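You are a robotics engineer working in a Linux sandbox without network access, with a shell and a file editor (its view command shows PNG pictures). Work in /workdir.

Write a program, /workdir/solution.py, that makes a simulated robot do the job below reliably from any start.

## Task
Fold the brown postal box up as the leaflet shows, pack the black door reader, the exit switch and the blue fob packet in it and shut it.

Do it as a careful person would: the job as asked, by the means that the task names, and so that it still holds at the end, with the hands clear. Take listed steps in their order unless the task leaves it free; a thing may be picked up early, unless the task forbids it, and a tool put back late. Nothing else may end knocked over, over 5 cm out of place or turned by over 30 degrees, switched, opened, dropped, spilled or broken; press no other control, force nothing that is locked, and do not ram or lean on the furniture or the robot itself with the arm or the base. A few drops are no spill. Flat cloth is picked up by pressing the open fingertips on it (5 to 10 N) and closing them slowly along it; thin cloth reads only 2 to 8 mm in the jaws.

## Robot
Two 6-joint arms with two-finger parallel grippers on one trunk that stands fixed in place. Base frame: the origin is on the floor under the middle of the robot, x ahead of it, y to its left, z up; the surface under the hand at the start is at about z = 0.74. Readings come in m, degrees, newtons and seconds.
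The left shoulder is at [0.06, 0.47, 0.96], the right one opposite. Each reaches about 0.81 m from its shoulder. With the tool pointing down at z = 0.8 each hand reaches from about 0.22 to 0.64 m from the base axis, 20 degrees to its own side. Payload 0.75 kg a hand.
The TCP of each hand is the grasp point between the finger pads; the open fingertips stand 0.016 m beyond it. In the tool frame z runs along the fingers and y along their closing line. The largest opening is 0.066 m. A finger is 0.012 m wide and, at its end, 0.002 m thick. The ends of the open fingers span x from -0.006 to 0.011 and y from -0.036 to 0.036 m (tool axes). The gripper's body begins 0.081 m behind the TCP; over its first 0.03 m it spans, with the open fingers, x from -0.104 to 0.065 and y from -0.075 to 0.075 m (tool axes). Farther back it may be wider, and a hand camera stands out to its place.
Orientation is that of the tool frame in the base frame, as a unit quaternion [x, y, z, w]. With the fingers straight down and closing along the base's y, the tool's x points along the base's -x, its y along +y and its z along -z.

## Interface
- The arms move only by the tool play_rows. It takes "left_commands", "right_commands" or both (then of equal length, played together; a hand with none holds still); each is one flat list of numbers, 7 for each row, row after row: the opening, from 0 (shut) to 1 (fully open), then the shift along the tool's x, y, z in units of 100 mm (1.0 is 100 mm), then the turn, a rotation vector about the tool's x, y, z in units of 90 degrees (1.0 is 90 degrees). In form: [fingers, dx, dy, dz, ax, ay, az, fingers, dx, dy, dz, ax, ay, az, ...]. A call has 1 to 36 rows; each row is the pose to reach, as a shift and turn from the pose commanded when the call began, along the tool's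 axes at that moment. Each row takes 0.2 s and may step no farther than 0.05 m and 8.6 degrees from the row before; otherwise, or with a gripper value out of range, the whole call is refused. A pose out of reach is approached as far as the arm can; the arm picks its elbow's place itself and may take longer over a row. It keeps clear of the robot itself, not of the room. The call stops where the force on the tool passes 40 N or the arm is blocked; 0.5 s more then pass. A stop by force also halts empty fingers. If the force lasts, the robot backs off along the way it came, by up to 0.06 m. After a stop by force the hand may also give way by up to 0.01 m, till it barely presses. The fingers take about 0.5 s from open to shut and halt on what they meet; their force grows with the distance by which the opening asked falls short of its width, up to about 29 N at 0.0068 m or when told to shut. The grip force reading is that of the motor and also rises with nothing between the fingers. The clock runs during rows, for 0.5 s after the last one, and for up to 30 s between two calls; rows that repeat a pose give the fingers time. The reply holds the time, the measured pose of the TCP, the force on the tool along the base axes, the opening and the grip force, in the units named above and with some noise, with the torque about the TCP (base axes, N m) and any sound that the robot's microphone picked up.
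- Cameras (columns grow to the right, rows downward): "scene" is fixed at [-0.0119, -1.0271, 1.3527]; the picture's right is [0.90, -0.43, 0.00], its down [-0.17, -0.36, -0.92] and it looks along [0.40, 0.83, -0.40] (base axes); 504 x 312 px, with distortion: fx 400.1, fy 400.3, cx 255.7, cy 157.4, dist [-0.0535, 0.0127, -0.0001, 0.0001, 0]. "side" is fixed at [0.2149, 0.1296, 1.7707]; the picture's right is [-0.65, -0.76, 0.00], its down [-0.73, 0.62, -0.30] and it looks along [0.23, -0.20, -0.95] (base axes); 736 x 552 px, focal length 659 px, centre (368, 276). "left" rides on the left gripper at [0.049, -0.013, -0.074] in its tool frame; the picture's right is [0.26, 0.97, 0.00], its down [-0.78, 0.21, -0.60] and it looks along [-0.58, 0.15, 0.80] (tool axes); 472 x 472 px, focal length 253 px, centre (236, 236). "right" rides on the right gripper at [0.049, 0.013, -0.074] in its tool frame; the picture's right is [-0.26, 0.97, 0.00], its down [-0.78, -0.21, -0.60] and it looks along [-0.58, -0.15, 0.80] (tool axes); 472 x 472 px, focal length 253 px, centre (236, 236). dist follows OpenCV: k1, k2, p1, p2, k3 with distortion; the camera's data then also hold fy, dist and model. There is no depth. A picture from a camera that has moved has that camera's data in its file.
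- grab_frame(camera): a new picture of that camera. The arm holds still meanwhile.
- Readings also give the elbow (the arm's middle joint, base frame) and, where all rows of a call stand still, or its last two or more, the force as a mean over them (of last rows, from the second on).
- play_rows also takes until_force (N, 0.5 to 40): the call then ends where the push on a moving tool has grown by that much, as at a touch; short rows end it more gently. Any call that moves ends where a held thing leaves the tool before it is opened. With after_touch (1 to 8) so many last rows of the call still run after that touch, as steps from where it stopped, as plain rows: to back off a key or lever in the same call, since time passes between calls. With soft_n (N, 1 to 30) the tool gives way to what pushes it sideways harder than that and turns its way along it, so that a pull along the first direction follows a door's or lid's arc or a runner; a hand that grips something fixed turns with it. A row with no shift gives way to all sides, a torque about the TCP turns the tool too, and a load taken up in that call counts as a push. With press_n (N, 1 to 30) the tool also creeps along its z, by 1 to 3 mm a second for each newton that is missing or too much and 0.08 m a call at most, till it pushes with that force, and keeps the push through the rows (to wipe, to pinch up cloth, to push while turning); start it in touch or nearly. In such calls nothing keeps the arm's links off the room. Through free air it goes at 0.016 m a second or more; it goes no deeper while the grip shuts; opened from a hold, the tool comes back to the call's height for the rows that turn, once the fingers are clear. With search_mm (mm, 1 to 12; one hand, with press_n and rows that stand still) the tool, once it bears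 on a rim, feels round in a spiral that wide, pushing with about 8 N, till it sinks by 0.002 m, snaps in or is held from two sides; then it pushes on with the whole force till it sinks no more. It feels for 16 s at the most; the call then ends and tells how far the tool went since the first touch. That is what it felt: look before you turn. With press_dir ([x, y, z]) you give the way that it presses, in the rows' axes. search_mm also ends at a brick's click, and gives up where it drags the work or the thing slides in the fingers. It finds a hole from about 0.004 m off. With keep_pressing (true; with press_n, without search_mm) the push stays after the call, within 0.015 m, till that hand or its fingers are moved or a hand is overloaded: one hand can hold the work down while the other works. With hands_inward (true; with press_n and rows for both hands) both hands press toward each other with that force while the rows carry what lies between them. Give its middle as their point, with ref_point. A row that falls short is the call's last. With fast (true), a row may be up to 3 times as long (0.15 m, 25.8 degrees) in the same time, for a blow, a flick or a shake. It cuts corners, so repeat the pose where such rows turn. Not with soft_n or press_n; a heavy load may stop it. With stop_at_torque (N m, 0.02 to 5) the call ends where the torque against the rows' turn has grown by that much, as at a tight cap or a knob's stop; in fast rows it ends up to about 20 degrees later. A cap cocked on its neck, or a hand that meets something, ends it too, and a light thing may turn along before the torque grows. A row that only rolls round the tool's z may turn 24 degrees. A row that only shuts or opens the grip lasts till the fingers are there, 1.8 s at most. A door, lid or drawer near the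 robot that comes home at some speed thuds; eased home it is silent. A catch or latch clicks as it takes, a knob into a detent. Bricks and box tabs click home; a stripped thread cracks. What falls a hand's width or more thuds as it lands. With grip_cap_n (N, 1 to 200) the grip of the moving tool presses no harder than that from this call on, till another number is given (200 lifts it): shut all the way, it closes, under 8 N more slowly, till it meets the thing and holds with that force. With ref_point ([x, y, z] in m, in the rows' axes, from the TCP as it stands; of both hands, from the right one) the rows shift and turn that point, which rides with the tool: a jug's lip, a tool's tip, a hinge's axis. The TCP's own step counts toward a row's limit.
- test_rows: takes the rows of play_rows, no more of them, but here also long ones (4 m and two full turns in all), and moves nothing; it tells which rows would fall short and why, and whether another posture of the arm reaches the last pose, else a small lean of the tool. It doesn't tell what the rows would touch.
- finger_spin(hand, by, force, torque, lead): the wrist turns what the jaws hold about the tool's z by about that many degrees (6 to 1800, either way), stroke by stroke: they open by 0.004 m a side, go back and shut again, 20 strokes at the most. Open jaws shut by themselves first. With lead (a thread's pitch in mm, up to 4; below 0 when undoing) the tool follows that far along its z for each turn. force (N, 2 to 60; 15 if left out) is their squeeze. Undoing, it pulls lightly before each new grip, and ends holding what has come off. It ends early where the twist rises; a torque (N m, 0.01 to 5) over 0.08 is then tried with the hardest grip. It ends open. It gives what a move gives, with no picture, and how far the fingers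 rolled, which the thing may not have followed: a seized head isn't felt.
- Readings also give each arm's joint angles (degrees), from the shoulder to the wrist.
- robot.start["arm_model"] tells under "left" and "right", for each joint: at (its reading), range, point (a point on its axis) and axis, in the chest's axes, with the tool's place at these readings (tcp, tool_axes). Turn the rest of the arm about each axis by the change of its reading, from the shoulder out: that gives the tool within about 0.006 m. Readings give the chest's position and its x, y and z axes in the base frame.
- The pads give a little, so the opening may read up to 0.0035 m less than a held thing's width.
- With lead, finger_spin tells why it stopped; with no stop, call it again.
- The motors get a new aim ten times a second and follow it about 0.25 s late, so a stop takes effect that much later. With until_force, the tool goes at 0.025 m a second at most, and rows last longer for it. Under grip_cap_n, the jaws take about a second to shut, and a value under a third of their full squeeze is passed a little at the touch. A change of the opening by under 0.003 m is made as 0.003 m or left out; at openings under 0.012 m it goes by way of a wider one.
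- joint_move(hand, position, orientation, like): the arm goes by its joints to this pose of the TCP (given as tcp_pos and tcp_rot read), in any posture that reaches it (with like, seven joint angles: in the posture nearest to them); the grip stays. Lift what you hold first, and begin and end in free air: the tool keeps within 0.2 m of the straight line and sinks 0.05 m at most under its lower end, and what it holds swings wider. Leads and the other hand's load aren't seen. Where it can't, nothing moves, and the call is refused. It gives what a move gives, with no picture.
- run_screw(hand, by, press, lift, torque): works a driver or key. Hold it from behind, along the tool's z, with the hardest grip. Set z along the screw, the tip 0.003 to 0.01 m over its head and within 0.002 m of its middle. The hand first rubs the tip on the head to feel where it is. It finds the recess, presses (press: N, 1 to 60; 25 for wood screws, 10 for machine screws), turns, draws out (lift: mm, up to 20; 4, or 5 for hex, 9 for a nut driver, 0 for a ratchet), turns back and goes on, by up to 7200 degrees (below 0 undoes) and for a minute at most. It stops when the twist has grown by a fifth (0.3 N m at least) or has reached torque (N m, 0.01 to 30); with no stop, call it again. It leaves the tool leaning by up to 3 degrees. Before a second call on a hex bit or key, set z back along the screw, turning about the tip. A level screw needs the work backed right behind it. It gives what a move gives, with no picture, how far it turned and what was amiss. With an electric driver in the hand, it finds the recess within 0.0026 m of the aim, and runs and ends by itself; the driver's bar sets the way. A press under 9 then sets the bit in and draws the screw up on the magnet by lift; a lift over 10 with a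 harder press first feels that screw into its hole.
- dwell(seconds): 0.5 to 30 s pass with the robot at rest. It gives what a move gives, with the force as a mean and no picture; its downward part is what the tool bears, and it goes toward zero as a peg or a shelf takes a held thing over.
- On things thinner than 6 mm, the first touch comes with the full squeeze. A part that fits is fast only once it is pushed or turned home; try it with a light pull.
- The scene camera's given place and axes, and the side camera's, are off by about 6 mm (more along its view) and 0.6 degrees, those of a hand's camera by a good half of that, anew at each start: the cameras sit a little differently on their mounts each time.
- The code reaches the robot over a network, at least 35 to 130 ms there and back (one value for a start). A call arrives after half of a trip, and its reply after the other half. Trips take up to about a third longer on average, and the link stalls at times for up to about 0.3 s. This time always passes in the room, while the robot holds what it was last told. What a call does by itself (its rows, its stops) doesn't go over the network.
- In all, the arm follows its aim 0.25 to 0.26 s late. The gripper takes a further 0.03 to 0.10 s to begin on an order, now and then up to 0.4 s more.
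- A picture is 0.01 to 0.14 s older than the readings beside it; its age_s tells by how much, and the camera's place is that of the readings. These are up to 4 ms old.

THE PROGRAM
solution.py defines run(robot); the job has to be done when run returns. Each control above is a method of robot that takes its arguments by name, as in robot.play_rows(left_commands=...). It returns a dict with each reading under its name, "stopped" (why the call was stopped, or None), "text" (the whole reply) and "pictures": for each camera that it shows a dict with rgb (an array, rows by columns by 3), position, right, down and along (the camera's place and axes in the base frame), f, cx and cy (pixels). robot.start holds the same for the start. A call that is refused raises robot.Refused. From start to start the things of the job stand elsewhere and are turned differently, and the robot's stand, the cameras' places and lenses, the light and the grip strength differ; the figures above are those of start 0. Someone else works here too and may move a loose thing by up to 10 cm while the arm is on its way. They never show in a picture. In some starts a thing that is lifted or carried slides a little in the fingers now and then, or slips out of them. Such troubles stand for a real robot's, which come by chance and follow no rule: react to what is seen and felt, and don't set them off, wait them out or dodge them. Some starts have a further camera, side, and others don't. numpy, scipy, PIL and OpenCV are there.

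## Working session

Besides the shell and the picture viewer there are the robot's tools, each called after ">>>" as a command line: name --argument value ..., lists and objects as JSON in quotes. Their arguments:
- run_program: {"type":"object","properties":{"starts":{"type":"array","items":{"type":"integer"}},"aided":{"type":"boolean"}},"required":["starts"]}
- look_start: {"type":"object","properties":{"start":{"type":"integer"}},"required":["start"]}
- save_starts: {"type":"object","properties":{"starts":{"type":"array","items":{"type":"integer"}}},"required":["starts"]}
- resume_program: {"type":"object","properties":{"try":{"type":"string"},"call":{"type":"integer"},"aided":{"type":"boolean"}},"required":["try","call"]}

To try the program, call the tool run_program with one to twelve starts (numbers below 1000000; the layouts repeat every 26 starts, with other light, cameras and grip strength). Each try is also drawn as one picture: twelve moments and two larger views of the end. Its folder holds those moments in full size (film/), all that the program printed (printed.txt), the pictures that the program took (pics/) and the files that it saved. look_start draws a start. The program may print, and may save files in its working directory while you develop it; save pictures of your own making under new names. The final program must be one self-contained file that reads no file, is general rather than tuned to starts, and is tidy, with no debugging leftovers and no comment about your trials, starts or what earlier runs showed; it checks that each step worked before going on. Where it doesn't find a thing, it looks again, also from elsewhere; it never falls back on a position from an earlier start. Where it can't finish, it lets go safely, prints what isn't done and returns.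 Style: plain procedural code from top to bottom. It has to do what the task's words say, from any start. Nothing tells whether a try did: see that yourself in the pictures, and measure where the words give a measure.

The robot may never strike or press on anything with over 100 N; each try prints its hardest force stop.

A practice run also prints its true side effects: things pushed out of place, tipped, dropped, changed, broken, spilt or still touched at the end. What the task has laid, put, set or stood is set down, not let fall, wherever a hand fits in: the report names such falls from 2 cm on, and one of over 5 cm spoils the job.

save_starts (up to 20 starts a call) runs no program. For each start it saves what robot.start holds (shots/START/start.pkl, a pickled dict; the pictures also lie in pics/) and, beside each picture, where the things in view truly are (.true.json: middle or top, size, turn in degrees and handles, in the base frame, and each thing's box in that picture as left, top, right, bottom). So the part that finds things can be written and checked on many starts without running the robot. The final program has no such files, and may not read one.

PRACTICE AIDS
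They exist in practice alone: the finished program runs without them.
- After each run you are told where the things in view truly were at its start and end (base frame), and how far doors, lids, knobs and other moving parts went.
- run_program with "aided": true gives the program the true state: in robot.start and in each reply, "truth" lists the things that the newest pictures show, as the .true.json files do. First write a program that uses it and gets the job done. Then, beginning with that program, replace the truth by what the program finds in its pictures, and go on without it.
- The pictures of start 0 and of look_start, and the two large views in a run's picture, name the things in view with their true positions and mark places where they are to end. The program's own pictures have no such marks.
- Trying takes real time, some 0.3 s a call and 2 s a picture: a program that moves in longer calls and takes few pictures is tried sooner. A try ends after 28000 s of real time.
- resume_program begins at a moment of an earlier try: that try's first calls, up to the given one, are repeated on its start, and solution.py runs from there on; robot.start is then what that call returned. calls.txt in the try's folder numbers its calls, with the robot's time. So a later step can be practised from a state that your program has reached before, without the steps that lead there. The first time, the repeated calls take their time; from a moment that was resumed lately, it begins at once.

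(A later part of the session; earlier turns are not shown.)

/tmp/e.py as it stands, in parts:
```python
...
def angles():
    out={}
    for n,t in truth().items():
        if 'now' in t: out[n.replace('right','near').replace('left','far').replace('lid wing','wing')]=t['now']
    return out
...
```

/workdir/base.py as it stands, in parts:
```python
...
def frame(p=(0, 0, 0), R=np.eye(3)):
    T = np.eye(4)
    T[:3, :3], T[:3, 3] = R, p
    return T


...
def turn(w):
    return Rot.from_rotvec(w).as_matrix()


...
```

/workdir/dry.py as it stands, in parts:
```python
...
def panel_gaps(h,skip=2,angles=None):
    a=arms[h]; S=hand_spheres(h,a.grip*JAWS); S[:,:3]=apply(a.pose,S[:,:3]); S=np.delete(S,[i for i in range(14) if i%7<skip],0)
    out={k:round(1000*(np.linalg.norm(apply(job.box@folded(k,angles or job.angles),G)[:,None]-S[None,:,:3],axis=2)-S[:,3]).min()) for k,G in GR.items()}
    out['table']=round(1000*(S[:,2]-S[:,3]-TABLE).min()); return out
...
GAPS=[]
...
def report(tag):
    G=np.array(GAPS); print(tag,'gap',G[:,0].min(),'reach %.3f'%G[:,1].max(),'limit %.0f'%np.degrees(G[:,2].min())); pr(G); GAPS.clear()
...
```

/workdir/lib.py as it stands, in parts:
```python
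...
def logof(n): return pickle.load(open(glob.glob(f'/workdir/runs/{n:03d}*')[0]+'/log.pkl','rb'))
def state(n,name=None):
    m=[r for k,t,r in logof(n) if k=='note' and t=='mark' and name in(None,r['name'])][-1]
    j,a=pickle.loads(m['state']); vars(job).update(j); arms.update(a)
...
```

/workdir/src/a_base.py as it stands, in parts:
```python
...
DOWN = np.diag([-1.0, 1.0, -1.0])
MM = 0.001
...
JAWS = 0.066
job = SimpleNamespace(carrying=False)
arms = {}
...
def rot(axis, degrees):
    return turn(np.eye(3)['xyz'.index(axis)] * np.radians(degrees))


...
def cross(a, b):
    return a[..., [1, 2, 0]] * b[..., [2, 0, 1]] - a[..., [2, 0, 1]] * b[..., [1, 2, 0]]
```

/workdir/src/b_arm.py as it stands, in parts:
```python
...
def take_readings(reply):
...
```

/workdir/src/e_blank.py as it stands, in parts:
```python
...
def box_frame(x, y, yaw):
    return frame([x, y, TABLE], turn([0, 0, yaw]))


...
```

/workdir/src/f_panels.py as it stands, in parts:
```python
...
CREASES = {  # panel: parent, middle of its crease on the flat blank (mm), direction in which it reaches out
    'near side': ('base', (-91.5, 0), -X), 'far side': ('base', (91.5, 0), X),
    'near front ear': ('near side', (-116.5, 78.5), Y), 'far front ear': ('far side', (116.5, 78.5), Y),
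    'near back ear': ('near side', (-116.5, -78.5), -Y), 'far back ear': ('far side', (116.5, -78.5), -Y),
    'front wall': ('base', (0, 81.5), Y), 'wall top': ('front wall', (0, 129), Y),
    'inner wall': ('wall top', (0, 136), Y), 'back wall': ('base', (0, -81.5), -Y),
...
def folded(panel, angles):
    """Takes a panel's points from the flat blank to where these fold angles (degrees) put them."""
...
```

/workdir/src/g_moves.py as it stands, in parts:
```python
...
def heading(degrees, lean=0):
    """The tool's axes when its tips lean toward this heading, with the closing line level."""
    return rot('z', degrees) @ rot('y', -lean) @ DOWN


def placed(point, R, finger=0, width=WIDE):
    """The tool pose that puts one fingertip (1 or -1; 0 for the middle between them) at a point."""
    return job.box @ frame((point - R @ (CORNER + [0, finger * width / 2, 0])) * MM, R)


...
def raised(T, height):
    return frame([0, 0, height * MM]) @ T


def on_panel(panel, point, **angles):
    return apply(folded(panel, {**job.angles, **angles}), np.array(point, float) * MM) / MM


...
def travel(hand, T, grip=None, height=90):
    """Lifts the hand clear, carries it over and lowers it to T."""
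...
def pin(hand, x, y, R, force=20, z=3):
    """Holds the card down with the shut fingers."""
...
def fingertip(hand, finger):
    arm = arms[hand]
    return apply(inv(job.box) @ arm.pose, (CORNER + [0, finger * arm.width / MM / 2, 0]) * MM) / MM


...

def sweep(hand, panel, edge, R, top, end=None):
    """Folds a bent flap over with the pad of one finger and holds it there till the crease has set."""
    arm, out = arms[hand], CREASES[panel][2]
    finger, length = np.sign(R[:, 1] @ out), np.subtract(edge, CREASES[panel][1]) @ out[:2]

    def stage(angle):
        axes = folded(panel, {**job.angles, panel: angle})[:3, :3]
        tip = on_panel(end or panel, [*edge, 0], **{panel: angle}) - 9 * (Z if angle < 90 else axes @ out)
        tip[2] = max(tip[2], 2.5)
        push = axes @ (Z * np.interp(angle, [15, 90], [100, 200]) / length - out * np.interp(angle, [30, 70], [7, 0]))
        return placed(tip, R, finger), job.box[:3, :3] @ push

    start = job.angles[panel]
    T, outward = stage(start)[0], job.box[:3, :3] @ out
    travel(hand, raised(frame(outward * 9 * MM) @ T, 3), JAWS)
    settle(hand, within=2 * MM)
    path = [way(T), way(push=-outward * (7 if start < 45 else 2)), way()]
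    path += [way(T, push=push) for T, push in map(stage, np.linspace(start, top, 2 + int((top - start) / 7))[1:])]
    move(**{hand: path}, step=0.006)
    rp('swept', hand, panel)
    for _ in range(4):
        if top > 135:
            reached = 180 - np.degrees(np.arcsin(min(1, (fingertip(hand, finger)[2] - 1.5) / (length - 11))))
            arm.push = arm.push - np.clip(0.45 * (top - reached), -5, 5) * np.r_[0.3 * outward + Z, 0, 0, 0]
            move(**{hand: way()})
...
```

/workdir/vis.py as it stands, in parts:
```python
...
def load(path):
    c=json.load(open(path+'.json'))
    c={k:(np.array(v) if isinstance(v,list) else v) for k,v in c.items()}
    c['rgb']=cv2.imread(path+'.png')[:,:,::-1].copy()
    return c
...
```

```bash
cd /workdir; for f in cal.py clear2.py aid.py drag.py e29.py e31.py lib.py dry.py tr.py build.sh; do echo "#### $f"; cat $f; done
```

```text
#### cal.py
def az_of(h,p):
    s=arms[h].points[1]; return np.degrees(np.arctan2(p[1]-s[1],p[0]-s[0]))
def calib():
    b=truth()['']['centre']; rough=np.array([b[0],b[1],0]); job.box=box_frame(*rough)
    sights=[];fingers=[]
    move(left=way(frame([0.33,0.33,0.98],DOWN),JAWS),right=way(frame([0.33,-0.33,0.98],DOWN),JAWS))
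    views={'left':[(-0.07,0.02,0.2,0,-15,0),(-0.07,0.08,0.11,0,0,-50),(0.03,0.13,0.1,0,0,-110),(0.0,0.1,0.06,10,0,20),(-0.05,-0.05,0.08,10,0,40)],
           'right':[(-0.08,-0.24,0.19,0,-15,40),(-0.1,-0.26,0.10,15,0,20),(-0.03,-0.3,0.08,10,0,110),(-0.1,-0.16,0.07,25,0,-20),(-0.06,-0.18,0.06,25,0,70)]}
    for h in HANDS:
        for i,(x,y,z,lean,pitch,yaw) in enumerate(views[h]):
            p=apply(job.box,[x,y,z]); az=az_of(h,p)
            pose=lambda lean: frame(p,rot('z',az)@rot('y',-lean)@rot('z',yaw-az)@rot('y',-pitch)@DOWN)
            move(**{h:way(pose(least_lean(h,pose,lean)))},rest=1)
            shot=look(h)
            m,info,n=sight_fingers(shot)
            if n>25: fingers.append((h,m,info))
            s=sight_blank(shot,(40,40,25,15,8,4,3) if i==0 else (20,10,5,3,3)); sights.append(s)
            rms=calibrate(sights,fingers,rough)
            if i==4: say(h,n,m[:3]*1000,s.count,round(rms,2),np.degrees(arms[h].offsets),arms[h].mount[:3]*1000,(place_of(job.box)-rough)*1000,'miss',miss(h)[:3]*1000)
        move(**{h:way(frame([0.33,0.33 if h=='left' else -0.33,0.95],DOWN))})

TIP=np.array([0.003,0,0.0168])
def tip_at(p,R,side=0,w=0):
    """pose with a fingertip at box point p (mm); R in box axes"""
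    return job.box@frame(np.array(p)*MM-R@(TIP+[0,side*w/2,0]),R)
def tips(h):
    a=arms[h]; return (apply(inv(job.box)@a.pose,[TIP+[0,s*a.width/2,0] for s in (-1,1)])*1000).round(1).tolist()
def st(tag,h,*names):
    T=truth(); b=T.get('')
    say(tag,tips(h),'w',round(arms[h].width*1000,1),'F',arms[h].force,'g',job.reply[h+'_grasp_force'],{n:T[n]['now'] for n in names if n in T},b and (b['centre'],b['yaw'],b.get('tilt')),job.reply['stopped'] or '',*[l for l in job.reply['text'].split('\n') if 'sound' in l or 'hear' in l])
def lean(h,p,deg,yaw):
    """tool leaning away from its shoulder by deg, yaw = heading of tool -x; in box axes"""
    az=az_of(h,apply(job.box,np.array(p)*MM))
    return job.box[:3,:3].T@rot('z',az)@rot('y',-deg)@rot('z',yaw-az)@DOWN
def pin(h,p,R,force=8):
    x,y=p
    move(**{h:[way(tip_at([x,y,70],R),0),way(tip_at([x,y,10],R))]}); settle(h,within=2*MM)
    move(step=0.005,**{h:[way(tip_at([x,y,3],R)),way(push=[0,0,-force])]})
#### clear2.py

def hand_spheres(hand,w):
    S=[(3-0.07*d,s*(w*500+1+0.21*d),17-d,5+0.27*d) for s in(-1,1) for d in (4,12,22,35,50,68,84)]
    S+=[(0,42,-90,30),(0,-42,-90,30),(0,0,-100,36),(0,0,-135,33),(0,0,-170,33),(0,0,-205,36),(-82,0,-105,30),(-45,0,-115,22),(52,-13 if hand=='left' else 13,-80,19)]
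    return np.array(S)*MM
def arm_spheres(hand,q,w):
    a=arms[hand]; T=np.eye(4); P=[]
    for j in range(6):
        P.append(apply(T,a.points[j])); T=T@hinge(a.points[j],a.axes[j],q[j]-a.at[j])
    S=hand_spheres(hand,w); S[:,:3]=apply(T@a.tool,S[:,:3])
    return np.vstack([S,[[*(P[2]+(P[4]-P[2])*t),0.033] for t in np.linspace(0,0.9,7)]])
def gap(qs=None):
    A,B=[arm_spheres(h,(qs or {}).get(h,arms[h].q+arms[h].offsets),arms[h].grip*JAWS) for h in HANDS]
    return round(1000*(np.linalg.norm(A[:,None,:3]-B[None,:,:3],axis=2)-A[:,None,3]-B[None,:,3]).min())
NAMES={'right':'near','left':'far'}
def angles():
    out={}
    for n,t in truth().items():
        if 'now' in t: out[n.replace('right','near').replace('left','far').replace('lid wing','wing')]=t['now']
    return out
#### aid.py
def observe(*a,**k):
    if not hasattr(job,'angles'): job.angles={n:0.0 for n in CREASES}
    job.angles.update({n:v for n,v in angles().items() if n in CREASES})
    P,Q=[],[]
    for n,t in truth().items():
        n=n.replace('right','near').replace('left','far').replace('lid wing','wing')
        if n=='': P.append([0,0]); Q.append(t['centre'][:2])
        if n in('front wall','back wall','near side','far side') or (n in ('lid','lid flap','wall top') and abs(job.angles[CREASES[n][0]])<2 and abs(job.angles['back wall'])<2):
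            P.append(np.array(CREASES[n][1])*MM); Q.append(t['pivot'][:2])
    P,Q=np.array(P,float),np.array(Q,float)
    if len(P)<3: say('observe: few',len(P)); return
    p,q=P-P.mean(0),Q-Q.mean(0); yaw=np.arctan2((p[:,0]*q[:,1]-p[:,1]*q[:,0]).sum(),(p*q).sum())
    T=box_frame(*(Q.mean(0)-rot('z',np.degrees(yaw))[:2,:2]@P.mean(0)),yaw)
    if not hasattr(job,'to_cal'): job.to_cal=job.box@inv(T)
    job.box=job.to_cal@T
def show(tag='',cam=None):
    if cam: job.reply={**job.reply,'truth':job.robot.grab_frame(camera=cam)['truth']}
    observe(); say(tag,place_of(job.box)*[1000,1000,57.3],' '.join(''.join(w[0] for w in k.split())+'=%.0f'%v for k,v in job.angles.items() if abs(v)>1),'t',job.reply['clock'],'gap',gap())
MUTE=set()
def rp(tag,h,*N):
    if tag.split()[0] in MUTE and not job.reply['stopped']: return
    a=arms[h]; A=angles(); b=truth().get('')
    say(tag,*[' '.join('%.1f'%v for v in fingertip(h,s))+' |' for s in(-1,1)],'F',*a.force.round().astype(int),'g',job.reply[h+'_grasp_force'],[A.get(n) for n in N],*(np.round(apply(inv(job.box)@job.to_cal,b['centre'])*1000).astype(int) if b else ''),('gap',gap()) if gap()<15 else '',(job.reply['stopped'] or '')[:90],job.reply.get('heard',''),'ASTRAY' if a.astray else '')

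def bend(h,panel,edge,az,lean,length,**k):
    for i in range(3):
        prise(h,panel,edge,heading(az,lean),length,**k); show(panel,h)
        if job.angles[panel]>9: return True
    raise Trouble(panel)
#### drag.py
def drag(goal):
    spots={'left':(np.array([-20,30,3]),heading(-50,15)),'right':(np.array([-20,-230,3]),heading(40,15))}
    for h,(p,R) in spots.items(): travel(h,raised(placed(p,R),10),0)
    for i in range(3):
        move(step=0.005,**{h:[way(placed(p,R)),way(push=[0,0,-4])] for h,(p,R) in spots.items()})
        d=unit(goal[:3,3]-job.box[:3,3]); job.box=frame(d*0.005)@goal
        move(step=0.008,rest=2,**{h:[way(push=d*5-Z*4),way(placed(p,R))] for h,(p,R) in spots.items()})
        move(step=0.01,**{h:[way(push=[0,0,0]),way(raised(arms[h].aim,15))] for h in HANDS})
        show('dragged','left')
        if np.linalg.norm(goal[:3,3]-job.box[:3,3])<0.006: break
        move(**{h:way(raised(placed(p,R),10)) for h,(p,R) in spots.items()})
#### e29.py
def roll2(hand,L=13,F=16):
    N=('front wall','wall top','inner wall','far side','far front ear')
    def stage(front, top, inner, lever, force, tilt=30):
        angles = {'front wall': front, 'wall top': top, 'inner wall': inner}
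        tip = on_panel('inner wall', [0, 136+lever, 0], **angles)
        R = rot('x', -tilt) @ DOWN
        width = min(WIDE, (np.interp(top+inner, [20, 60, 95], [220, 100, 83]) - tip[1]) / np.cos(np.radians(tilt)))
        press = folded('inner wall', angles)[:3, 2] * force
        press[1] = min(press[1], -2)
        return way(placed(tip, R, -1, width) @ frame([0.006, 0, 0]), width * MM, job.box[:3, :3] @ press)
    first = stage(job.angles['front wall'] - 14, 2,20,L+6,2)
    travel(hand, first.T, JAWS, height=150)
    settle(hand, within=2 * MM, tries=2)
    move(**{hand: [stage(front, 2,20,L+6,2) for front in np.linspace(job.angles['front wall'], 88, 5)]}, step=0.01)
    rp('upright', hand, *N)
    for keys in ([(90,15,25,L+4,6),(90,30,28,L+2,8)],[(90,45,30,L,10),(90,60,30,L,12)],[(90,75,30,L,14),(90,88,25,L,F)],[(90,88,25,L,F+5)]):
        move(**{hand: [stage(*k) for k in keys]}, step=0.004,rest=1); rp('top %d'%keys[-1][1], hand, *N)
        if job.reply['stopped']: return
    wait(5); rp('held', hand, *N)
    for keys in ([(90,85,35,L+6,12,28),(90,80,45,L+12,8,24)],[(90,75,60,30,6,18),(90,70,75,34,5,12)],[(90,65,95,36,5,6),(90,60,110,36,3,2)],[(90,80,100,36,0,0)]):
        move(**{hand: [stage(*k) for k in keys]}, step=0.004,rest=1); rp('curl %d'%keys[-1][2], hand, *N)
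        if job.reply['stopped']: return
    move(**{hand: way(grip=0)}, rest=3); rp('pinched', hand, *N)
    move(**{hand: [way(push=[0, 0, 0]), way(grip=0.03), way()]}); rp('open', hand, *N)
    release(hand, 70)
def main(robot):
    MUTE.update(['press','squeeze','lifted','forked','turned','swept','firm'])
    set_up_arms(robot.start); job.shots=[]; calib(); show('cal','left')
    x=max(0.385,job.box[0,3]-0.10); drag(box_frame(x,x-0.18,0)); mark('moved')
    travel('right',placed(np.array([0,-280,100]),heading(30,10)))
    bend('left','far side',(139.5,0),-90,5,48)
    bend('left','near side',(-139.5,0),-90,5,48)
    park('left'); pin('right',0,-66,heading(65,42)); show('pinned','left'); mark('pinned')
    sweep('left','far side',(139.5,35),heading(-90,18),157); show('','left')
    sweep('left','near side',(-139.5,35),heading(-90,18),157); show('','left'); mark('sides')
    if min(job.angles['far side'],job.angles['near side'])<80: return
    park('left'); release('right'); pin('right',-20,-265,heading(60,30),14); show('pinned','left'); mark('lidpin')
    for e in ('far front ear','near front ear','near back ear','far back ear'):
        fold_ear('left',e); show('','left')
    mark('ears'); release('right'); MUTE.add('held')
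    bend('left','inner wall',(0,183),0,0,50,top=45)
    pin('right',5,-58,heading(75,42)); show('pinned','left'); mark('basepin')
    sweep('left','front wall',(0,183),heading(0,0),88,'inner wall'); show('','left'); mark('front')
    roll2('left'); show('','left'); mark('rolled')
#### e31.py
def main(robot):
    MUTE.update(['press','squeeze','forked','turned','swept','firm']); observe()
    release('right'); reset_command('right'); travel('right',placed(np.array([0,-280,100]),heading(30,10))); say(miss('right')*1000)
    N=('front wall','wall top','inner wall')
    pin('left',-5,76.5,DOWN,12,52); rp('seat',"left",*N)
    for f in (20,):
        move(left=way(push=-f*Z),rest=2); rp('seat %d'%f,'left',*N)
    release('left'); show('seated','left')
    shift_box(box_frame(0.388,0.17,0)); show('shifted','left'); park('left'); mark('shifted')
    MUTE.add('lifted')
    bend('right','far wing',(127.5,-243),90,9,40.5)
    bend('right','near wing',(-127.5,-225),90,5,40.5)
    bend('right','lid flap',(0,-322),0,5,39); mark('bent')
    MUTE.remove('lifted')
    travel('right',placed(np.array([0,-300,100]),heading(90,30)))
    pin('left',0,-150,heading(-70,30)@rot('z',-60)); show('pinned','right')
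    sweep('right','far wing',(127.5,-240),heading(90,30),156); show('','right')
    sweep('right','near wing',(-127.5,-240),heading(90,30),156); show('','right'); mark('wings')
    travel('right',placed(np.array([30,-330,100]),rot('x',20)@DOWN))
    release('left'); pin('left',-40,-175,heading(-45,40)); show('pinned','right')
    sweep('right','lid flap',(30,-322),rot('x',20)@DOWN,168); show('','right'); mark('flap')
    release('left'); pin('left',0,77,heading(-90,45),13,51); show('pinned','right')
    lift_lid(); show('','right'); mark('lifted')
    swing_lid(); mark('down')
#### lib.py
import pickle,sys,glob
exec(''.join(open(f).read() for f in sorted(glob.glob('/workdir/src/[a-z]_*.py'))))
np.set_printoptions(precision=2,suppress=True,linewidth=190)
def logof(n): return pickle.load(open(glob.glob(f'/workdir/runs/{n:03d}*')[0]+'/log.pkl','rb'))
def state(n,name=None):
    m=[r for k,t,r in logof(n) if k=='note' and t=='mark' and name in(None,r['name'])][-1]
    j,a=pickle.loads(m['state']); vars(job).update(j); arms.update(a)
def shots_of(n):
    out=[]
    for k,a,r in logof(n):
        if k=='note': continue
        if 'left_tcp_pos' in r: take_readings(r)
        if k=='grab_frame':
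            c=a['camera']; s=shot_of(r['pictures'][c],c if c in HANDS else None); s.truth=r.get('truth'); s.name=c; out.append(s)
    return out
def canvas(shot,k=3): return cv2.resize(shot.rgb[...,::-1].astype(np.uint8),None,fx=k,fy=k,interpolation=cv2.INTER_CUBIC)
def dots(im,at,k=3,col=(0,0,255),r=1):
    for u,v in at*k:
        if abs(u)<1e4 and abs(v)<1e4: cv2.circle(im,(int(u),int(v)),r,col,-1)
def rect(s,cam,x0,x1,y0,y1,z,k,grid=10):
    xs=x0+(np.arange(int((x1-x0)*k))+.5)/k; ys=y1-(np.arange(int((y1-y0)*k))+.5)/k
    Xg,Yg=np.meshgrid(xs,ys); uv=(pixels(s,apply(inv(cam),np.stack([Xg,Yg,0*Xg+z],-1)*MM))-.5).astype(np.float32)
    im=cv2.remap(s.rgb[...,::-1].astype(np.uint8),uv[...,0],uv[...,1],cv2.INTER_CUBIC)
    for x in range(int(np.ceil(x0/grid))*grid,int(x1),grid):
        for y in range(int(np.ceil(y0/grid))*grid,int(y1),grid): cv2.circle(im,(int((x-x0)*k),int((y1-y)*k)),2,(0,0,255),-1)
        cv2.putText(im,str(x),(int((x-x0)*k)-14,14),0,.4,(255,255,255))
    for y in range(int(np.ceil(y0/grid))*grid,int(y1),grid): cv2.putText(im,str(y),(0,int((y1-y)*k)+4),0,.4,(255,255,255))
    return im
#### dry.py
# offline kinematic dry run: exec(open('dry.py').read()) after lib.py; records min gap between hands and hand-to-panel clearance
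exec(open('clear2.py').read())
LOG=[]
def rp(*a): pass
def mark(*a): pass
def settle(*a,**k): return True
def wait(s): pass
def bear_down(h,f,load,force): return load
POLY={'near side':[(-91.5,-78.5),(-139.5,-78.5),(-139.5,78.5),(-91.5,78.5)],'near front ear':[(-95,78.5),(-138,78.5),(-138,118),(-127,138.5),(-95,138.5)],
'near back ear':[(-95,-78.5),(-138,-78.5),(-138,-113),(-127,-133.5),(-95,-133.5)],'front wall':[(-92.5,81.5),(92.5,81.5),(92.5,129),(-92.5,129)],
'inner wall':[(-88,136),(88,136),(86,183),(-86,183)],'back wall':[(-91,-81.5),(91,-81.5),(91,-130),(-91,-130)],'lid':[(-87,-130),(87,-130),(87,-283),(-87,-283)],
'lid flap':[(-82,-283),(82,-283),(71,-322),(-71,-322)],'near wing':[(-87,-136),(-98,-139),(-110,-150),(-120,-165),(-127.5,-180),(-127.5,-260.5),(-87,-275)]}
for k in list(POLY):
    if k.startswith('near'): POLY[k.replace('near','far')]=[(-x,y) for x,y in POLY[k]]
def grid(poly):
    P=np.array(poly,np.float32); G=[(x,y,1.5) for x in np.arange(P[:,0].min(),P[:,0].max()+1,4) for y in np.arange(P[:,1].min(),P[:,1].max()+1,4) if cv2.pointPolygonTest(P,(float(x),float(y)),True)>-1]
    return np.array(G)*MM
GR={k:grid(v) for k,v in POLY.items()}
def panel_gaps(h,skip=2,angles=None):
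    a=arms[h]; S=hand_spheres(h,a.grip*JAWS); S[:,:3]=apply(a.pose,S[:,:3]); S=np.delete(S,[i for i in range(14) if i%7<skip],0)
    out={k:round(1000*(np.linalg.norm(apply(job.box@folded(k,angles or job.angles),G)[:,None]-S[None,:,:3],axis=2)-S[:,3]).min()) for k,G in GR.items()}
    out['table']=round(1000*(S[:,2]-S[:,3]-TABLE).min()); return out
def send(rows,**o):
    for i in range(len(next(iter(rows.values())))):
        for h in rows:
            a=arms[h]; a.sent=rows[h][i][0]
        for h in rows: pass
    LOG.append(0)
_plan=plan_rows
GAPS=[]
def command_for(arm,q,push):
    arm.q=q.copy(); arm.pose=arm.read=forward(arm,q+arm.offsets)[0]; arm.width=max(arm.grip*JAWS,0.003); arm.force=np.array([0,0,30.])
    GAPS.append((gap(),np.linalg.norm(apply(arm.pose,[0,0,-0.2])-arm.points[1]),(np.minimum(q-arm.limits[:,0],arm.limits[:,1]-q)).min(),(np.minimum(q-arm.limits[:,0],arm.limits[:,1]-q)).argmin(),*np.degrees(q),*apply(inv(job.box),arm.pose[:3,3])*1000)); return q
def report(tag):
    G=np.array(GAPS); print(tag,'gap',G[:,0].min(),'reach %.3f'%G[:,1].max(),'limit %.0f'%np.degrees(G[:,2].min())); pr(G); GAPS.clear()
def pr(G):
    if G[:,0].min()<12: print('   gap at',G[G[:,0].argmin(),10:].round())
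    if G[:,2].min()<0.05: print('   limit at',G[G[:,2].argmin(),3:].round())
def put(h,T,grip=0):
    a=arms[h]; q,e=solve(a,T,a.q+a.offsets); a.q=q-a.offsets; a.aim_q=a.q.copy(); a.aim=a.pose=T; a.grip=grip/JAWS; return e
#### tr.py
import pickle,sys,glob
d=sys.argv[1]; a,b=int(sys.argv[2]),int(sys.argv[3]); names=sys.argv[4:]
d=glob.glob(f'runs/{d}*')[0]
L=pickle.load(open(d+'/log.pkl','rb'))
n=int(open(d+'/solution.py').read().split('\nN0 = ')[1].split()[0]) if '\nN0 = ' in open(d+'/solution.py').read() else 0
for k,arg,r in L[1:]:
    if k=='note': continue
    n+=1
    if a<=n<=b:
        T={''.join(w[0] for w in t['name'].replace('brown postal box','').replace('right','near').replace('left','far').replace('lid wing','wing').split()):t for t in r.get('truth',[])}
        print(n,k[:4],[T.get(x,{}).get('now') for x in names],T.get('',{}).get('centre'),T.get('',{}).get('yaw'),'L',r.get('left_wrist_force',''),r.get('left_grip_width',''),'R',r.get('right_wrist_force',''),(r.get('stopped') or '')[:60])
#### build.sh
#!/bin/bash
# build.sh exp.py [run_dir mark]
cd /workdir
cat src/[a-z]_*.py > solution.py
if [ -n "$2" ]; then python3 - "$2" "$3" >> solution.py <<'PY'
import pickle,sys,base64
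L=pickle.load(open(sys.argv[1]+'/log.pkl','rb'))
m=[r for n,k,r in L if n=='note' and k=='mark' and r['name']==sys.argv[2]][-1]
print('STATE =',repr(base64.b64encode(m['state']).decode())); print('N0 =',m['n']); print('resume call',m['n'],file=sys.stderr)
PY
fi
cat src/dev.py $1 >> solution.py
python3 -m py_compile solution.py
```

```bash
cd /workdir; cat runs/045_start0/out.txt; python3 tr.py 045 265 300 nw fw; ls runs/045_start0 runs/045_start0/pics | head -40
```

```text
[203] [  2.7   5.7  16.5  29.8 -19.5  -3.2]
[207] seat -3.6 74.8 51.4 | -3.6 74.8 51.4 | F 0 0 16 g 21.6 [89.5, 83.4, 95.7] -1 -2 2    
[208] seat 20 -3.8 74.4 50.5 | -3.8 74.4 50.5 | F 1 -1 24 g 21.4 [89.4, 91.6, 87.5] -1 -2 2    
[210] seated [385.1 232.3   0.5] ns=90 fs=90 nfe=90 ffe=90 nbe=83 fbe=84 fw=89 wt=92 iw=87 t 438.5 gap 230
[216] shifted [386.  168.2   0.1] ns=90 fs=90 nfe=90 ffe=90 nbe=83 fbe=84 fw=89 wt=91 iw=88 t 447.1 gap 166
[217] MARK shifted
[233] far wing [384.4 170.   -0.8] ns=90 fs=90 nfe=90 ffe=90 nbe=83 fbe=84 fw=89 wt=91 iw=88 fw=15 t 480.6 gap 275
[249] near wing [391.7 171.8  -0.4] ns=90 fs=90 nfe=90 ffe=90 nbe=83 fbe=84 fw=89 wt=91 iw=88 nw=16 fw=15 t 512.0 gap 236
[265] lid flap [391.4 183.2  -0.1] ns=90 fs=90 nfe=90 ffe=90 nbe=83 fbe=84 fw=89 wt=91 iw=88 lf=15 nw=16 fw=15 t 544.5 gap 272
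[265] MARK bent
[271] pinned [391.7 183.1  -0.2] ns=90 fs=90 nfe=90 ffe=90 nbe=83 fbe=84 fw=89 wt=91 iw=88 lf=15 nw=16 fw=15 t 555.8 gap 124
[282] held 56.1 -239.0 12.3 | -9.9 -239.2 12.3 | F 1 -1 2 g 0.2 [158.5] 4 -3 2    
[284]  [395.1 180.2  -2.5] ns=90 fs=90 nfe=90 ffe=90 nbe=83 fbe=84 fw=89 wt=91 iw=88 lf=15 nw=16 fw=94 t 579.6 gap 78
[296] held 7.3 -240.1 14.3 | -58.7 -240.2 14.5 | F 0 0 -2 g 0.0 [15.8] -4 1 2    
[298]  [391.3 181.8   1. ] ns=90 fs=90 nfe=90 ffe=90 nbe=83 fbe=84 fw=89 wt=91 iw=88 lf=15 nw=16 fw=94 t 604.8 gap 73
[298] MARK wings
[303] pinned [391.1 180.9   1.1] ns=90 fs=90 nfe=90 ffe=90 nbe=83 fbe=84 fw=89 wt=91 iw=88 lf=15 nw=16 fw=94 t 616.0 gap 113
[315] held 27.3 -254.0 6.8 | 27.6 -191.9 29.1 | F -3 -5 4 g 0.3 [172.0] 0 -1 2    
[317]  [391.2 180.6   1.3] ns=90 fs=90 nfe=90 ffe=90 nbe=83 fbe=84 fw=89 wt=91 iw=88 lf=103 nw=16 fw=94 t 640.1 gap 61
[317] MARK flap
[323] pinned [391.6 179.8   1.4] ns=90 fs=90 nfe=90 ffe=90 nbe=83 fbe=84 fw=89 wt=91 iw=88 lf=103 nw=16 fw=94 t 648.6 gap 289
[328] wing held -107.6 -208.7 4.7 | -107.6 -208.7 4.7 | F 0 -3 3 g 3.3 [-0.0, 0.0, 9.2, 103.4] 0 0 2    
[329] lifted -107.0 -163.0 93.1 | -107.0 -163.0 93.1 | F -2 -4 1 g 3.3 [-0.0, 0.0, 12.6, 103.4] 0 0 2    
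[333]  [391.7 179.9   1.6] ns=90 fs=90 nfe=90 ffe=90 nbe=83 fbe=84 fw=89 wt=91 iw=88 lf=103 nw=13 fw=94 t 671.9 gap 176
[333] MARK lifted
[335] under -13.2 -211.5 121.6 | -13.2 -211.5 121.6 | F 0 0 -3 g 22.7 [-0.0, 0.0, 12.6, 94.4, 103.4, None] 0 0 2    
[336] upright -12.1 -60.6 171.2 | -12.1 -60.6 171.2 | F -2 -3 0 g 22.3 [-0.0, 0.0, 12.6, 94.4, None, 83.0] 0 0 2    
[337] over -12.6 0.4 107.9 | -12.6 0.4 107.9 | F -3 -4 1 g 22.6 [-0.0, 0.0, 12.6, 94.4, None, 83.0] 0 0 2    
[337] MARK over
[340] lid 64 -12.9 5.9 93.0 | -12.9 5.9 93.0 | F -2 -4 2 g 22.9 [-0.0, 0.0, 12.6, 94.4, None, 83.0] 0 0 2    
[341] lid 70 -10.8 10.7 84.7 | -10.8 10.7 84.7 | F -3 -5 1 g 23.0 [-0.0, 0.0, 12.6, 94.4, None, 83.0] 0 0 2    
[342] lid 75 -10.9 14.2 76.9 | -10.9 14.2 76.9 | F -2 -4 2 g 22.6 [-0.0, 0.0, 12.6, 94.4, None, 83.0] 0 0 2    
[343] lid 80 -10.5 15.0 67.4 | -10.5 15.0 67.4 | F -2 -5 1 g 22.3 [-0.0, 0.0, 12.6, 94.4, None, 83.0] 0 0 2    
[344] lid 85 -11.0 16.2 60.2 | -11.0 16.2 60.2 | F -2 -4 2 g 22.7 [-0.0, 0.0, 12.6, 94.4, None, 83.0] 0 0 2    
[345] lid 90 -11.9 16.9 50.1 | -11.9 16.9 50.1 | F -3 -4 2 g 22.7 [-0.0, 0.0, 12.6, 94.4, None, 83.0] 0 0 2    
[345] MARK down
265 grab [15.6, 89.4] [0.39, 0.182, 0.742] 180.0 L   R  
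266 play [15.6, 89.4] [0.39, 0.182, 0.742] 180.0 L [0.6, -0.4, 0.3] 0.0253 R [-2.5, -0.8, 0.5] 
267 play [15.6, 15.1] [0.39, 0.182, 0.742] 180.0 L [-0.5, -0.6, 0.5] 0.0 R [-2.0, -2.1, 0.8] 
268 play [15.6, 15.1] [0.39, 0.182, 0.742] 180.0 L [1.3, -0.1, -1.4] 0.0 R [-1.4, -0.7, 1.1] 
269 play [15.6, 15.1] [0.39, 0.182, 0.742] 180.0 L [1.5, -2.5, -3.1] 0.0 R [-2.2, -0.8, 0.8] 
270 play [15.6, 15.1] [0.39, 0.182, 0.741] 180.0 L [-2.3, 7.0, 16.3] 0.0 R [-1.1, -1.0, 0.8] 
271 grab [15.6, 15.1] [0.39, 0.182, 0.741] 180.0 L   R  
272 play [15.6, 15.1] [0.39, 0.182, 0.742] 180.0 L [-3.1, 6.1, 16.2] 0.0 R [-2.0, -1.7, 1.2] 
273 play [15.6, 15.1] [0.39, 0.182, 0.742] 180.0 L [-2.4, 5.7, 16.9] 0.0 R [-3.1, -2.1, 1.2] 
274 play [15.6, 158.0] [0.394, 0.179, 0.742] 177.0 L [-3.6, 3.7, 14.9] 0.0 R [2.4, 0.6, 4.8] 
275 play [15.6, 160.2] [0.394, 0.179, 0.742] 177.0 L [-3.7, 5.3, 16.2] 0.0 R [1.0, -0.7, 3.7] 
276 dwel [15.6, 160.3] [0.394, 0.179, 0.742] 177.0 L [-3.8, 4.8, 15.0] 0.0 R [1.2, -1.9, 3.2] 
277 play [15.6, 160.6] [0.394, 0.179, 0.742] 177.0 L [-2.7, 4.6, 16.3] 0.0 R [1.4, -0.9, 4.0] 
278 dwel [15.6, 159.4] [0.394, 0.179, 0.742] 177.0 L [-3.5, 5.5, 16.8] 0.0 R [1.0, -0.8, 2.9] 
279 play [15.6, 159.1] [0.394, 0.179, 0.742] 177.0 L [-5.1, 5.1, 15.9] 0.0 R [0.4, -1.2, 1.6] 
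280 dwel [15.6, 158.8] [0.394, 0.179, 0.742] 177.0 L [-3.4, 5.5, 16.1] 0.0 R [0.9, -1.3, 2.5] 
281 play [15.6, 158.9] [0.394, 0.179, 0.742] 177.0 L [-3.9, 4.7, 15.6] 0.0 R [0.4, 0.7, 2.6] 
282 dwel [15.6, 158.5] [0.394, 0.179, 0.742] 177.0 L [-4.1, 4.8, 16.1] 0.0 R [1.2, -0.7, 2.5] 
283 play [15.6, 94.5] [0.394, 0.179, 0.742] 177.0 L [-3.3, 5.1, 17.1] 0.0 R [0.3, 0.1, -1.8] 
284 grab [15.6, 94.5] [0.394, 0.179, 0.742] 177.0 L   R  
285 play [15.6, 94.5] [0.394, 0.179, 0.742] 177.0 L [-3.4, 4.8, 16.8] 0.0 R [-2.0, -1.5, 0.9] 
286 play [15.6, 94.5] [0.394, 0.179, 0.742] 177.0 L [-3.4, 4.7, 15.7] 0.0 R [0.5, 0.7, 1.0] 
287 play [15.6, 94.5] [0.394, 0.179, 0.742] 177.0 L [-2.6, 4.5, 15.5] 0.0 R [1.1, 1.2, 1.5] 
288 play [15.8, 94.5] [0.39, 0.18, 0.742] -179.0 L [-0.5, 2.1, 12.7] 0.0 R [-1.7, -1.4, 0.7] 
289 play [15.8, 94.5] [0.39, 0.18, 0.742] -179.0 L [0.1, 1.7, 12.6] 0.0 R [-0.3, 0.3, -1.6] 
290 dwel [15.8, 94.5] [0.39, 0.18, 0.742] -179.0 L [0.5, 2.5, 12.3] 0.0 R [0.0, -0.6, -0.4] 
291 play [15.8, 94.5] [0.39, 0.18, 0.742] -179.0 L [-0.8, 1.8, 13.1] 0.0 R [-0.1, -0.1, -1.8] 
292 dwel [15.8, 94.5] [0.39, 0.18, 0.742] -179.0 L [-0.2, 2.5, 13.4] 0.0 R [0.1, 0.3, -1.0] 
293 play [15.8, 94.5] [0.39, 0.18, 0.742] -179.0 L [1.1, 2.5, 12.9] 0.0 R [0.1, -0.4, -1.5] 
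294 dwel [15.8, 94.5] [0.39, 0.18, 0.742] -179.0 L [0.1, 2.7, 12.4] 0.0 R [0.1, -0.6, -1.2] 
295 play [15.8, 94.5] [0.39, 0.18, 0.742] -179.0 L [0.3, 2.4, 13.6] 0.0 R [-0.9, -1.4, -0.8] 
296 dwel [15.8, 94.5] [0.39, 0.18, 0.742] -179.0 L [0.7, 2.4, 13.3] 0.0 R [0.0, -0.1, -1.6] 
297 play [15.8, 94.5] [0.39, 0.18, 0.742] -179.0 L [0.4, 1.7, 13.6] 0.0 R [0.7, -0.3, -1.3] 
298 grab [15.8, 94.5] [0.39, 0.18, 0.742] -179.0 L   R  
299 play [15.8, 94.5] [0.39, 0.18, 0.742] -179.0 L [0.3, 2.2, 14.0] 0.0 R [-1.8, -2.5, 0.5] 
300 play [15.8, 94.5] [0.39, 0.18, 0.742] -179.0 L [1.9, -2.3, -2.7] 0.0 R [-2.2, -1.6, 0.3] 
runs/045_start0:
calls.txt
film
film.png
log.pkl
out.txt
pics
printed.txt
solution.py

runs/045_start0/pics:
240_left.json
240_left.png
250_left.json
250_left.png
257_left.json
257_left.png
275_right.json
275_right.png
292_right.json
292_right.png
309_right.json
309_right.png
316_right.json
316_right.png
329_right.json
329_right.png
344_right.json
344_right.png
350_right.json
350_right.png
364_right.json
364_right.png
371_right.json
371_right.png
381_right.json
381_right.png
```

View /workdir/start0/pics/000_scene.png

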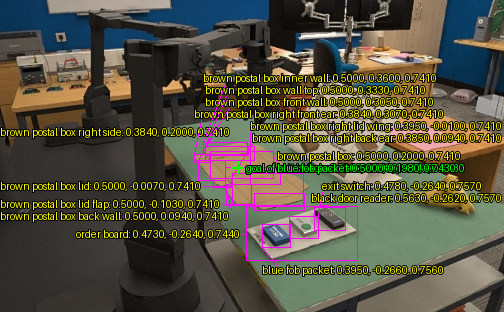

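View /workdir/start0/pics/000_side.png

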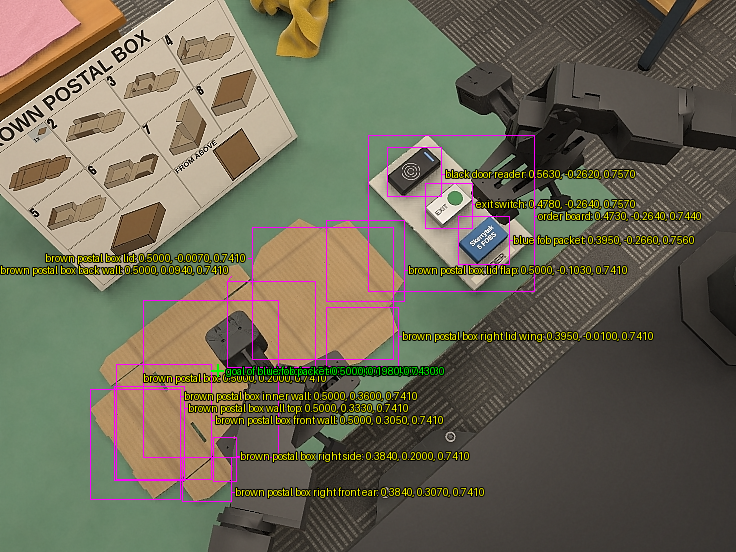

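```bash
cd /workdir; cat > /tmp/t1.py <<'E'
exec(open('lib.py').read())
state(45,'wings')
L=logof(45); n=200
job.box=box_frame(0.3951,0.1802,np.radians(-2.5))
for k,a,r in L[1:]:
    if k=='note': continue
    n+=1
    if 272<=n<=290 and 'left_tcp_pos' in r:
        take_readings(r)
        print(n,k,fingertip('right',-1),fingertip('right',1),np.degrees(arms['right'].q),r['text'][:150].replace('\n',' ') if n in(285,286,287,288) else '')
E
python3 /tmp/t1.py
```

```text
272 play_rows [ 143.13 -232.11    8.19] [  77.18 -234.6     7.83] [ 35.79  53.21  67.79  32.8   46.1  -76.6 ] 
273 play_rows [ 141.36 -231.85    4.98] [  75.42 -234.57    5.24] [ 35.78  53.64  67.56  33.1   46.5  -76.8 ] 
274 play_rows [  62.62 -234.69   12.19] [  -3.32 -237.52   12.16] [ 41.51  42.59  88.85  39.2   35.4  -80.7 ] 
275 play_rows [  62.01 -234.83   11.6 ] [  -3.9  -238.13   11.53] [ 41.54  42.65  88.78  38.9   35.6  -80.8 ] 
276 dwell [  61.89 -234.81   11.45] [  -4.03 -238.15   11.47] [ 41.53  42.68  88.73  38.9   35.7  -80.8 ] 
277 play_rows [  61.74 -234.62   11.29] [  -4.19 -237.57   11.43] [ 41.6   42.7   88.72  38.8   35.6  -80.3 ] 
278 dwell [  62.05 -233.83   11.94] [  -3.89 -236.59   12.02] [ 41.6   42.66  88.78  39.3   35.4  -80.6 ] 
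279 play_rows [  62.04 -233.73   12.12] [  -3.89 -236.63   12.24] [ 41.55  42.66  88.77  39.5   35.5  -80.9 ] 
280 dwell [  62.15 -233.73   12.23] [  -3.79 -236.62   12.33] [ 41.54  42.65  88.76  39.5   35.5  -80.9 ] 
281 play_rows [  62.17 -233.79   12.08] [  -3.77 -236.64   12.07] [ 41.61  42.65  88.76  39.2   35.4  -80.6 ] 
282 dwell [  62.27 -233.8    12.29] [  -3.67 -236.63   12.26] [ 41.62  42.63  88.74  39.1   35.4  -80.5 ] 
283 play_rows [ 109.52 -233.8    66.51] [  43.59 -236.8    66.71] [ 37.83  42.27  76.78  31.5   47.4  -73.3 ] 
285 play_rows [ -69.9  -238.49    6.57] [-135.9  -238.28    6.39] [ 55.66  32.16 112.78  57.7   18.   -87.3 ] clock: 582.0 left_tcp_pos: [0.3933, 0.036, 0.7586] left_tcp_rot: [0.073, 0.963, -0.238, 0.102] left_wrist_force: [-3.4, 4.8, 16.8] left_moment: [-0.04
286 play_rows [ -67.75 -239.28    5.86] [-133.75 -238.94    5.88] [ 55.18  32.32 112.86  59.7   18.2  -89.5 ] clock: 582.8 left_tcp_pos: [0.3934, 0.036, 0.7586] left_tcp_rot: [0.073, 0.963, -0.238, 0.102] left_wrist_force: [-3.4, 4.7, 15.7] left_moment: [0.01,
287 play_rows [ -69.42 -240.85    4.23] [-135.42 -240.78    4.46] [ 55.15  32.37 113.19  60.4   18.3  -90.4 ] clock: 583.7 left_tcp_pos: [0.3934, 0.036, 0.7586] left_tcp_rot: [0.073, 0.963, -0.238, 0.102] left_wrist_force: [-2.6, 4.5, 15.5] left_moment: [0.01,
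288 play_rows [  10.61 -248.81    8.25] [ -55.38 -248.13    8.98] [ 45.58  36.76 101.93  45.9   27.3  -82.5 ] clock: 589.7 left_tcp_pos: [0.3981, 0.0374, 0.7586] left_tcp_rot: [0.069, 0.963, -0.238, 0.107] left_wrist_force: [-0.5, 2.1, 12.7] left_moment: [-0.0
289 play_rows [  10.82 -248.54    8.39] [ -55.17 -247.95    9.05] [ 45.57  36.78 101.9   46.    27.3  -82.7 ] 
290 dwell [  10.9  -248.04    8.79] [ -55.09 -247.39    9.46] [ 45.59  36.76 101.85  46.1   27.3  -82.7 ] 
```

```bash
cd /workdir; python3 - <<'E'
s=open('src/g_moves.py').read()
old=s[s.index("def sweep("):s.index("    start = job.angles[panel]\n")]
new='''def sweep(hand, panel, edge, R, top, end=None, tilt=20):
    """Folds a bent flap over with the pad of one finger and holds it there till the crease has set."""
    arm, out = arms[hand], CREASES[panel][2]
    finger, length = np.sign(R[:, 1] @ out), np.subtract(edge, CREASES[panel][1]) @ out[:2]

    def stage(angle):
        axes = folded(panel, {**job.angles, panel: angle})[:3, :3]
        under = turn(cross(Z, out) * np.radians(np.interp(angle, [30, 80], [tilt, 0])))
        tip = on_panel(end or panel, [*edge, 0], **{panel: angle}) - 9 * (under @ Z if angle < 90 else axes @ out)
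        tip[2] = max(tip[2], 2.5)
        push = axes @ (Z * np.interp(angle, [15, 90], [100, 200]) / length - out * np.interp(angle, [30, 70], [4.5, 0]))
        return placed(tip, under @ R, finger), job.box[:3, :3] @ push

'''
s=s.replace(old,new).replace("raised(frame(outward * 9 * MM) @ T, 3), JAWS)","raised(frame(outward * 11 * MM) @ T, 3), JAWS)").replace("(7 if start < 45 else 2)","(4.5 if start < 45 else 2)")
open('src/g_moves.py','w').write(s)
E
cat > /tmp/t2.py <<'E'
exec(open('lib.py').read()); state(45,'bent'); exec(open('dry.py').read())
job.reply={'stopped':None}
print(turn(cross(Z,X)*0.3)@-Z)
job.box=box_frame(0.391,0.183,0)
for pinp,pinR,ysw,lf,ln in [((0,-175),heading(-70,30)@rot('z',-60),-225,34,15),((0,-175),heading(-60,35),-225,34,15),((-20,-175),heading(-50,35),-225,36,20),((-20,-185),heading(-50,40),-225,36,20)]:
    state(45,'bent'); print(pinp)
    travel('right',placed(np.array([0,-300,100]),heading(90,30))); GAPS.clear()
    pin('left',*pinp,pinR); report('pin'); print(panel_gaps('left'))
    sweep('right','far wing',(127.5,ysw),heading(90,lf),156); print('j5',np.abs(np.array(GAPS)[:,8]).min()); report('far')
    sweep('right','near wing',(-127.5,ysw),heading(90,ln),156); print('j5',np.abs(np.array(GAPS)[:,8]).min()); report('near')
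    sweep('right','lid flap',(30,-322),rot('x',15)@DOWN,168,tilt=10); print('j5',np.abs(np.array(GAPS)[:,8]).min()); report('flap')
import json
for i in range(26):
    T={t['name']:t for t in json.load(open(glob.glob(f'shots/{i}/pics/*scene.true.json')[0]))['things']} if 0 else None
E
python3 /tmp/t2.py; ls shots/0 shots/0/pics; head -c 900 shots/0/pics/*scene*.true.json
```

```text
[-0.3   0.   -0.96]
(0, -175)
pin gap 77.0 reach 0.473 limit 26
{'near side': 54, 'near front ear': 146, 'near back ear': 26, 'front wall': 144, 'inner wall': 137, 'back wall': 23, 'lid': 9, 'lid flap': 107, 'near wing': 65, 'far side': 68, 'far front ear': 146, 'far back ear': 27, 'far wing': 74, 'table': 10}
j5 34.81896933267555
far gap 28.0 reach 0.589 limit 2
   limit at [   1.   32.   68.   39.   39.   74.  -65.  110. -227.   34.]
j5 22.993630865724644
near gap -18.0 reach 0.512 limit 27
   gap at [ -26. -221.   34.]
j5 37.715942539465125
flap gap 10.0 reach 0.526 limit 21
   gap at [  38. -226.   34.]
(0, -175)
pin gap 47.0 reach 0.453 limit 28
{'near side': 24, 'near front ear': 163, 'near back ear': 3, 'front wall': 165, 'inner wall': 158, 'back wall': 31, 'lid': 12, 'lid flap': 105, 'near wing': 54, 'far side': 68, 'far front ear': 166, 'far back ear': 38, 'far wing': 78, 'table': 14}
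j5 34.81896933267555
far gap -13.0 reach 0.589 limit 2
   gap at [  26. -227.   34.]
   limit at [   1.   32.   68.   39.   39.   74.  -65.  110. -227.   34.]
j5 22.993630865724644
near gap -30.0 reach 0.512 limit 27
   gap at [ -26. -221.   34.]
j5 37.715942539465125
flap gap -8.0 reach 0.526 limit 21
   gap at [  38. -231.   44.]
(-20, -175)
pin gap 49.0 reach 0.441 limit 29
{'near side': 17, 'near front ear': 163, 'near back ear': 17, 'front wall': 164, 'inner wall': 157, 'back wall': 31, 'lid': 12, 'lid flap': 104, 'near wing': 41, 'far side': 96, 'far front ear': 172, 'far back ear': 56, 'far wing': 99, 'table': 14}
j5 34.34271107159946
far gap 3.0 reach 0.584 limit 3
   gap at [  26. -228.   34.]
j5 15.227835295556305
near gap -49.0 reach 0.508 limit 27
   gap at [ -26. -223.   34.]
j5 37.715942539465146
flap gap 7.0 reach 0.526 limit 21
   gap at [ -72. -223.   91.]
(-20, -185)
pin gap 51.0 reach 0.436 limit 29
{'near side': 23, 'near front ear': 165, 'near back ear': 22, 'front wall': 167, 'inner wall': 160, 'back wall': 29, 'lid': 12, 'lid flap': 95, 'near wing': 30, 'far side': 100, 'far front ear': 175, 'far back ear': 58, 'far wing': 100, 'table': 13}
j5 34.34271107159946
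far gap 10.0 reach 0.584 limit 3
   gap at [  26. -228.   34.]
j5 15.227835295556305
near gap -53.0 reach 0.508 limit 27
   gap at [ -26. -223.   34.]
j5 37.715942539465146
flap gap 7.0 reach 0.526 limit 21
   gap at [ -72. -223.   91.]
shots/0:
pics
start.pkl

shots/0/pics:
000_left.json
000_left.png
000_left.true.json
000_right.json
000_right.png
000_right.true.json
000_scene.json
000_scene.png
000_scene.true.json
000_side.json
000_side.png
000_side.true.json
{"time_s": 0.0, "things": [{"name": "brown postal box", "centre": [0.5, 0.2, 0.741], "size": [0.183, 0.163, 0.003], "yaw": -180.0, "tilt": 0, "foot_top_z": [0.74, 0.743], "box": [210, 151, 273, 178]}, {"name": "black door reader", "centre": [0.563, -0.262, 0.757], "size": [0.09, 0.044, 0.018], "yaw": -89.0, "tilt": 0, "foot_top_z": [0.748, 0.766], "box": [314, 207, 345, 230]}, {"name": "brown postal box inside", "top": [0.5, 0.198, 0.743], "size": [0.156, 0.126], "yaw": -180.0}, {"name": "exit switch", "centre": [0.478, -0.264, 0.757], "size": [0.07, 0.044, 0.018], "yaw": -89.0, "tilt": 0, "foot_top_z": [0.748, 0.766], "box": [289, 216, 318, 238]}, {"name": "blue fob packet", "centre": [0.395, -0.266, 0.756], "size": [0.07, 0.045, 0.017], "yaw": -89.0, "tilt": 0, "foot_top_z": [0.748, 0.765], "box": [262, 224, 290, 247]}, {"name": "brown postal box right back ear", "centre": [0.385, 0.09
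```

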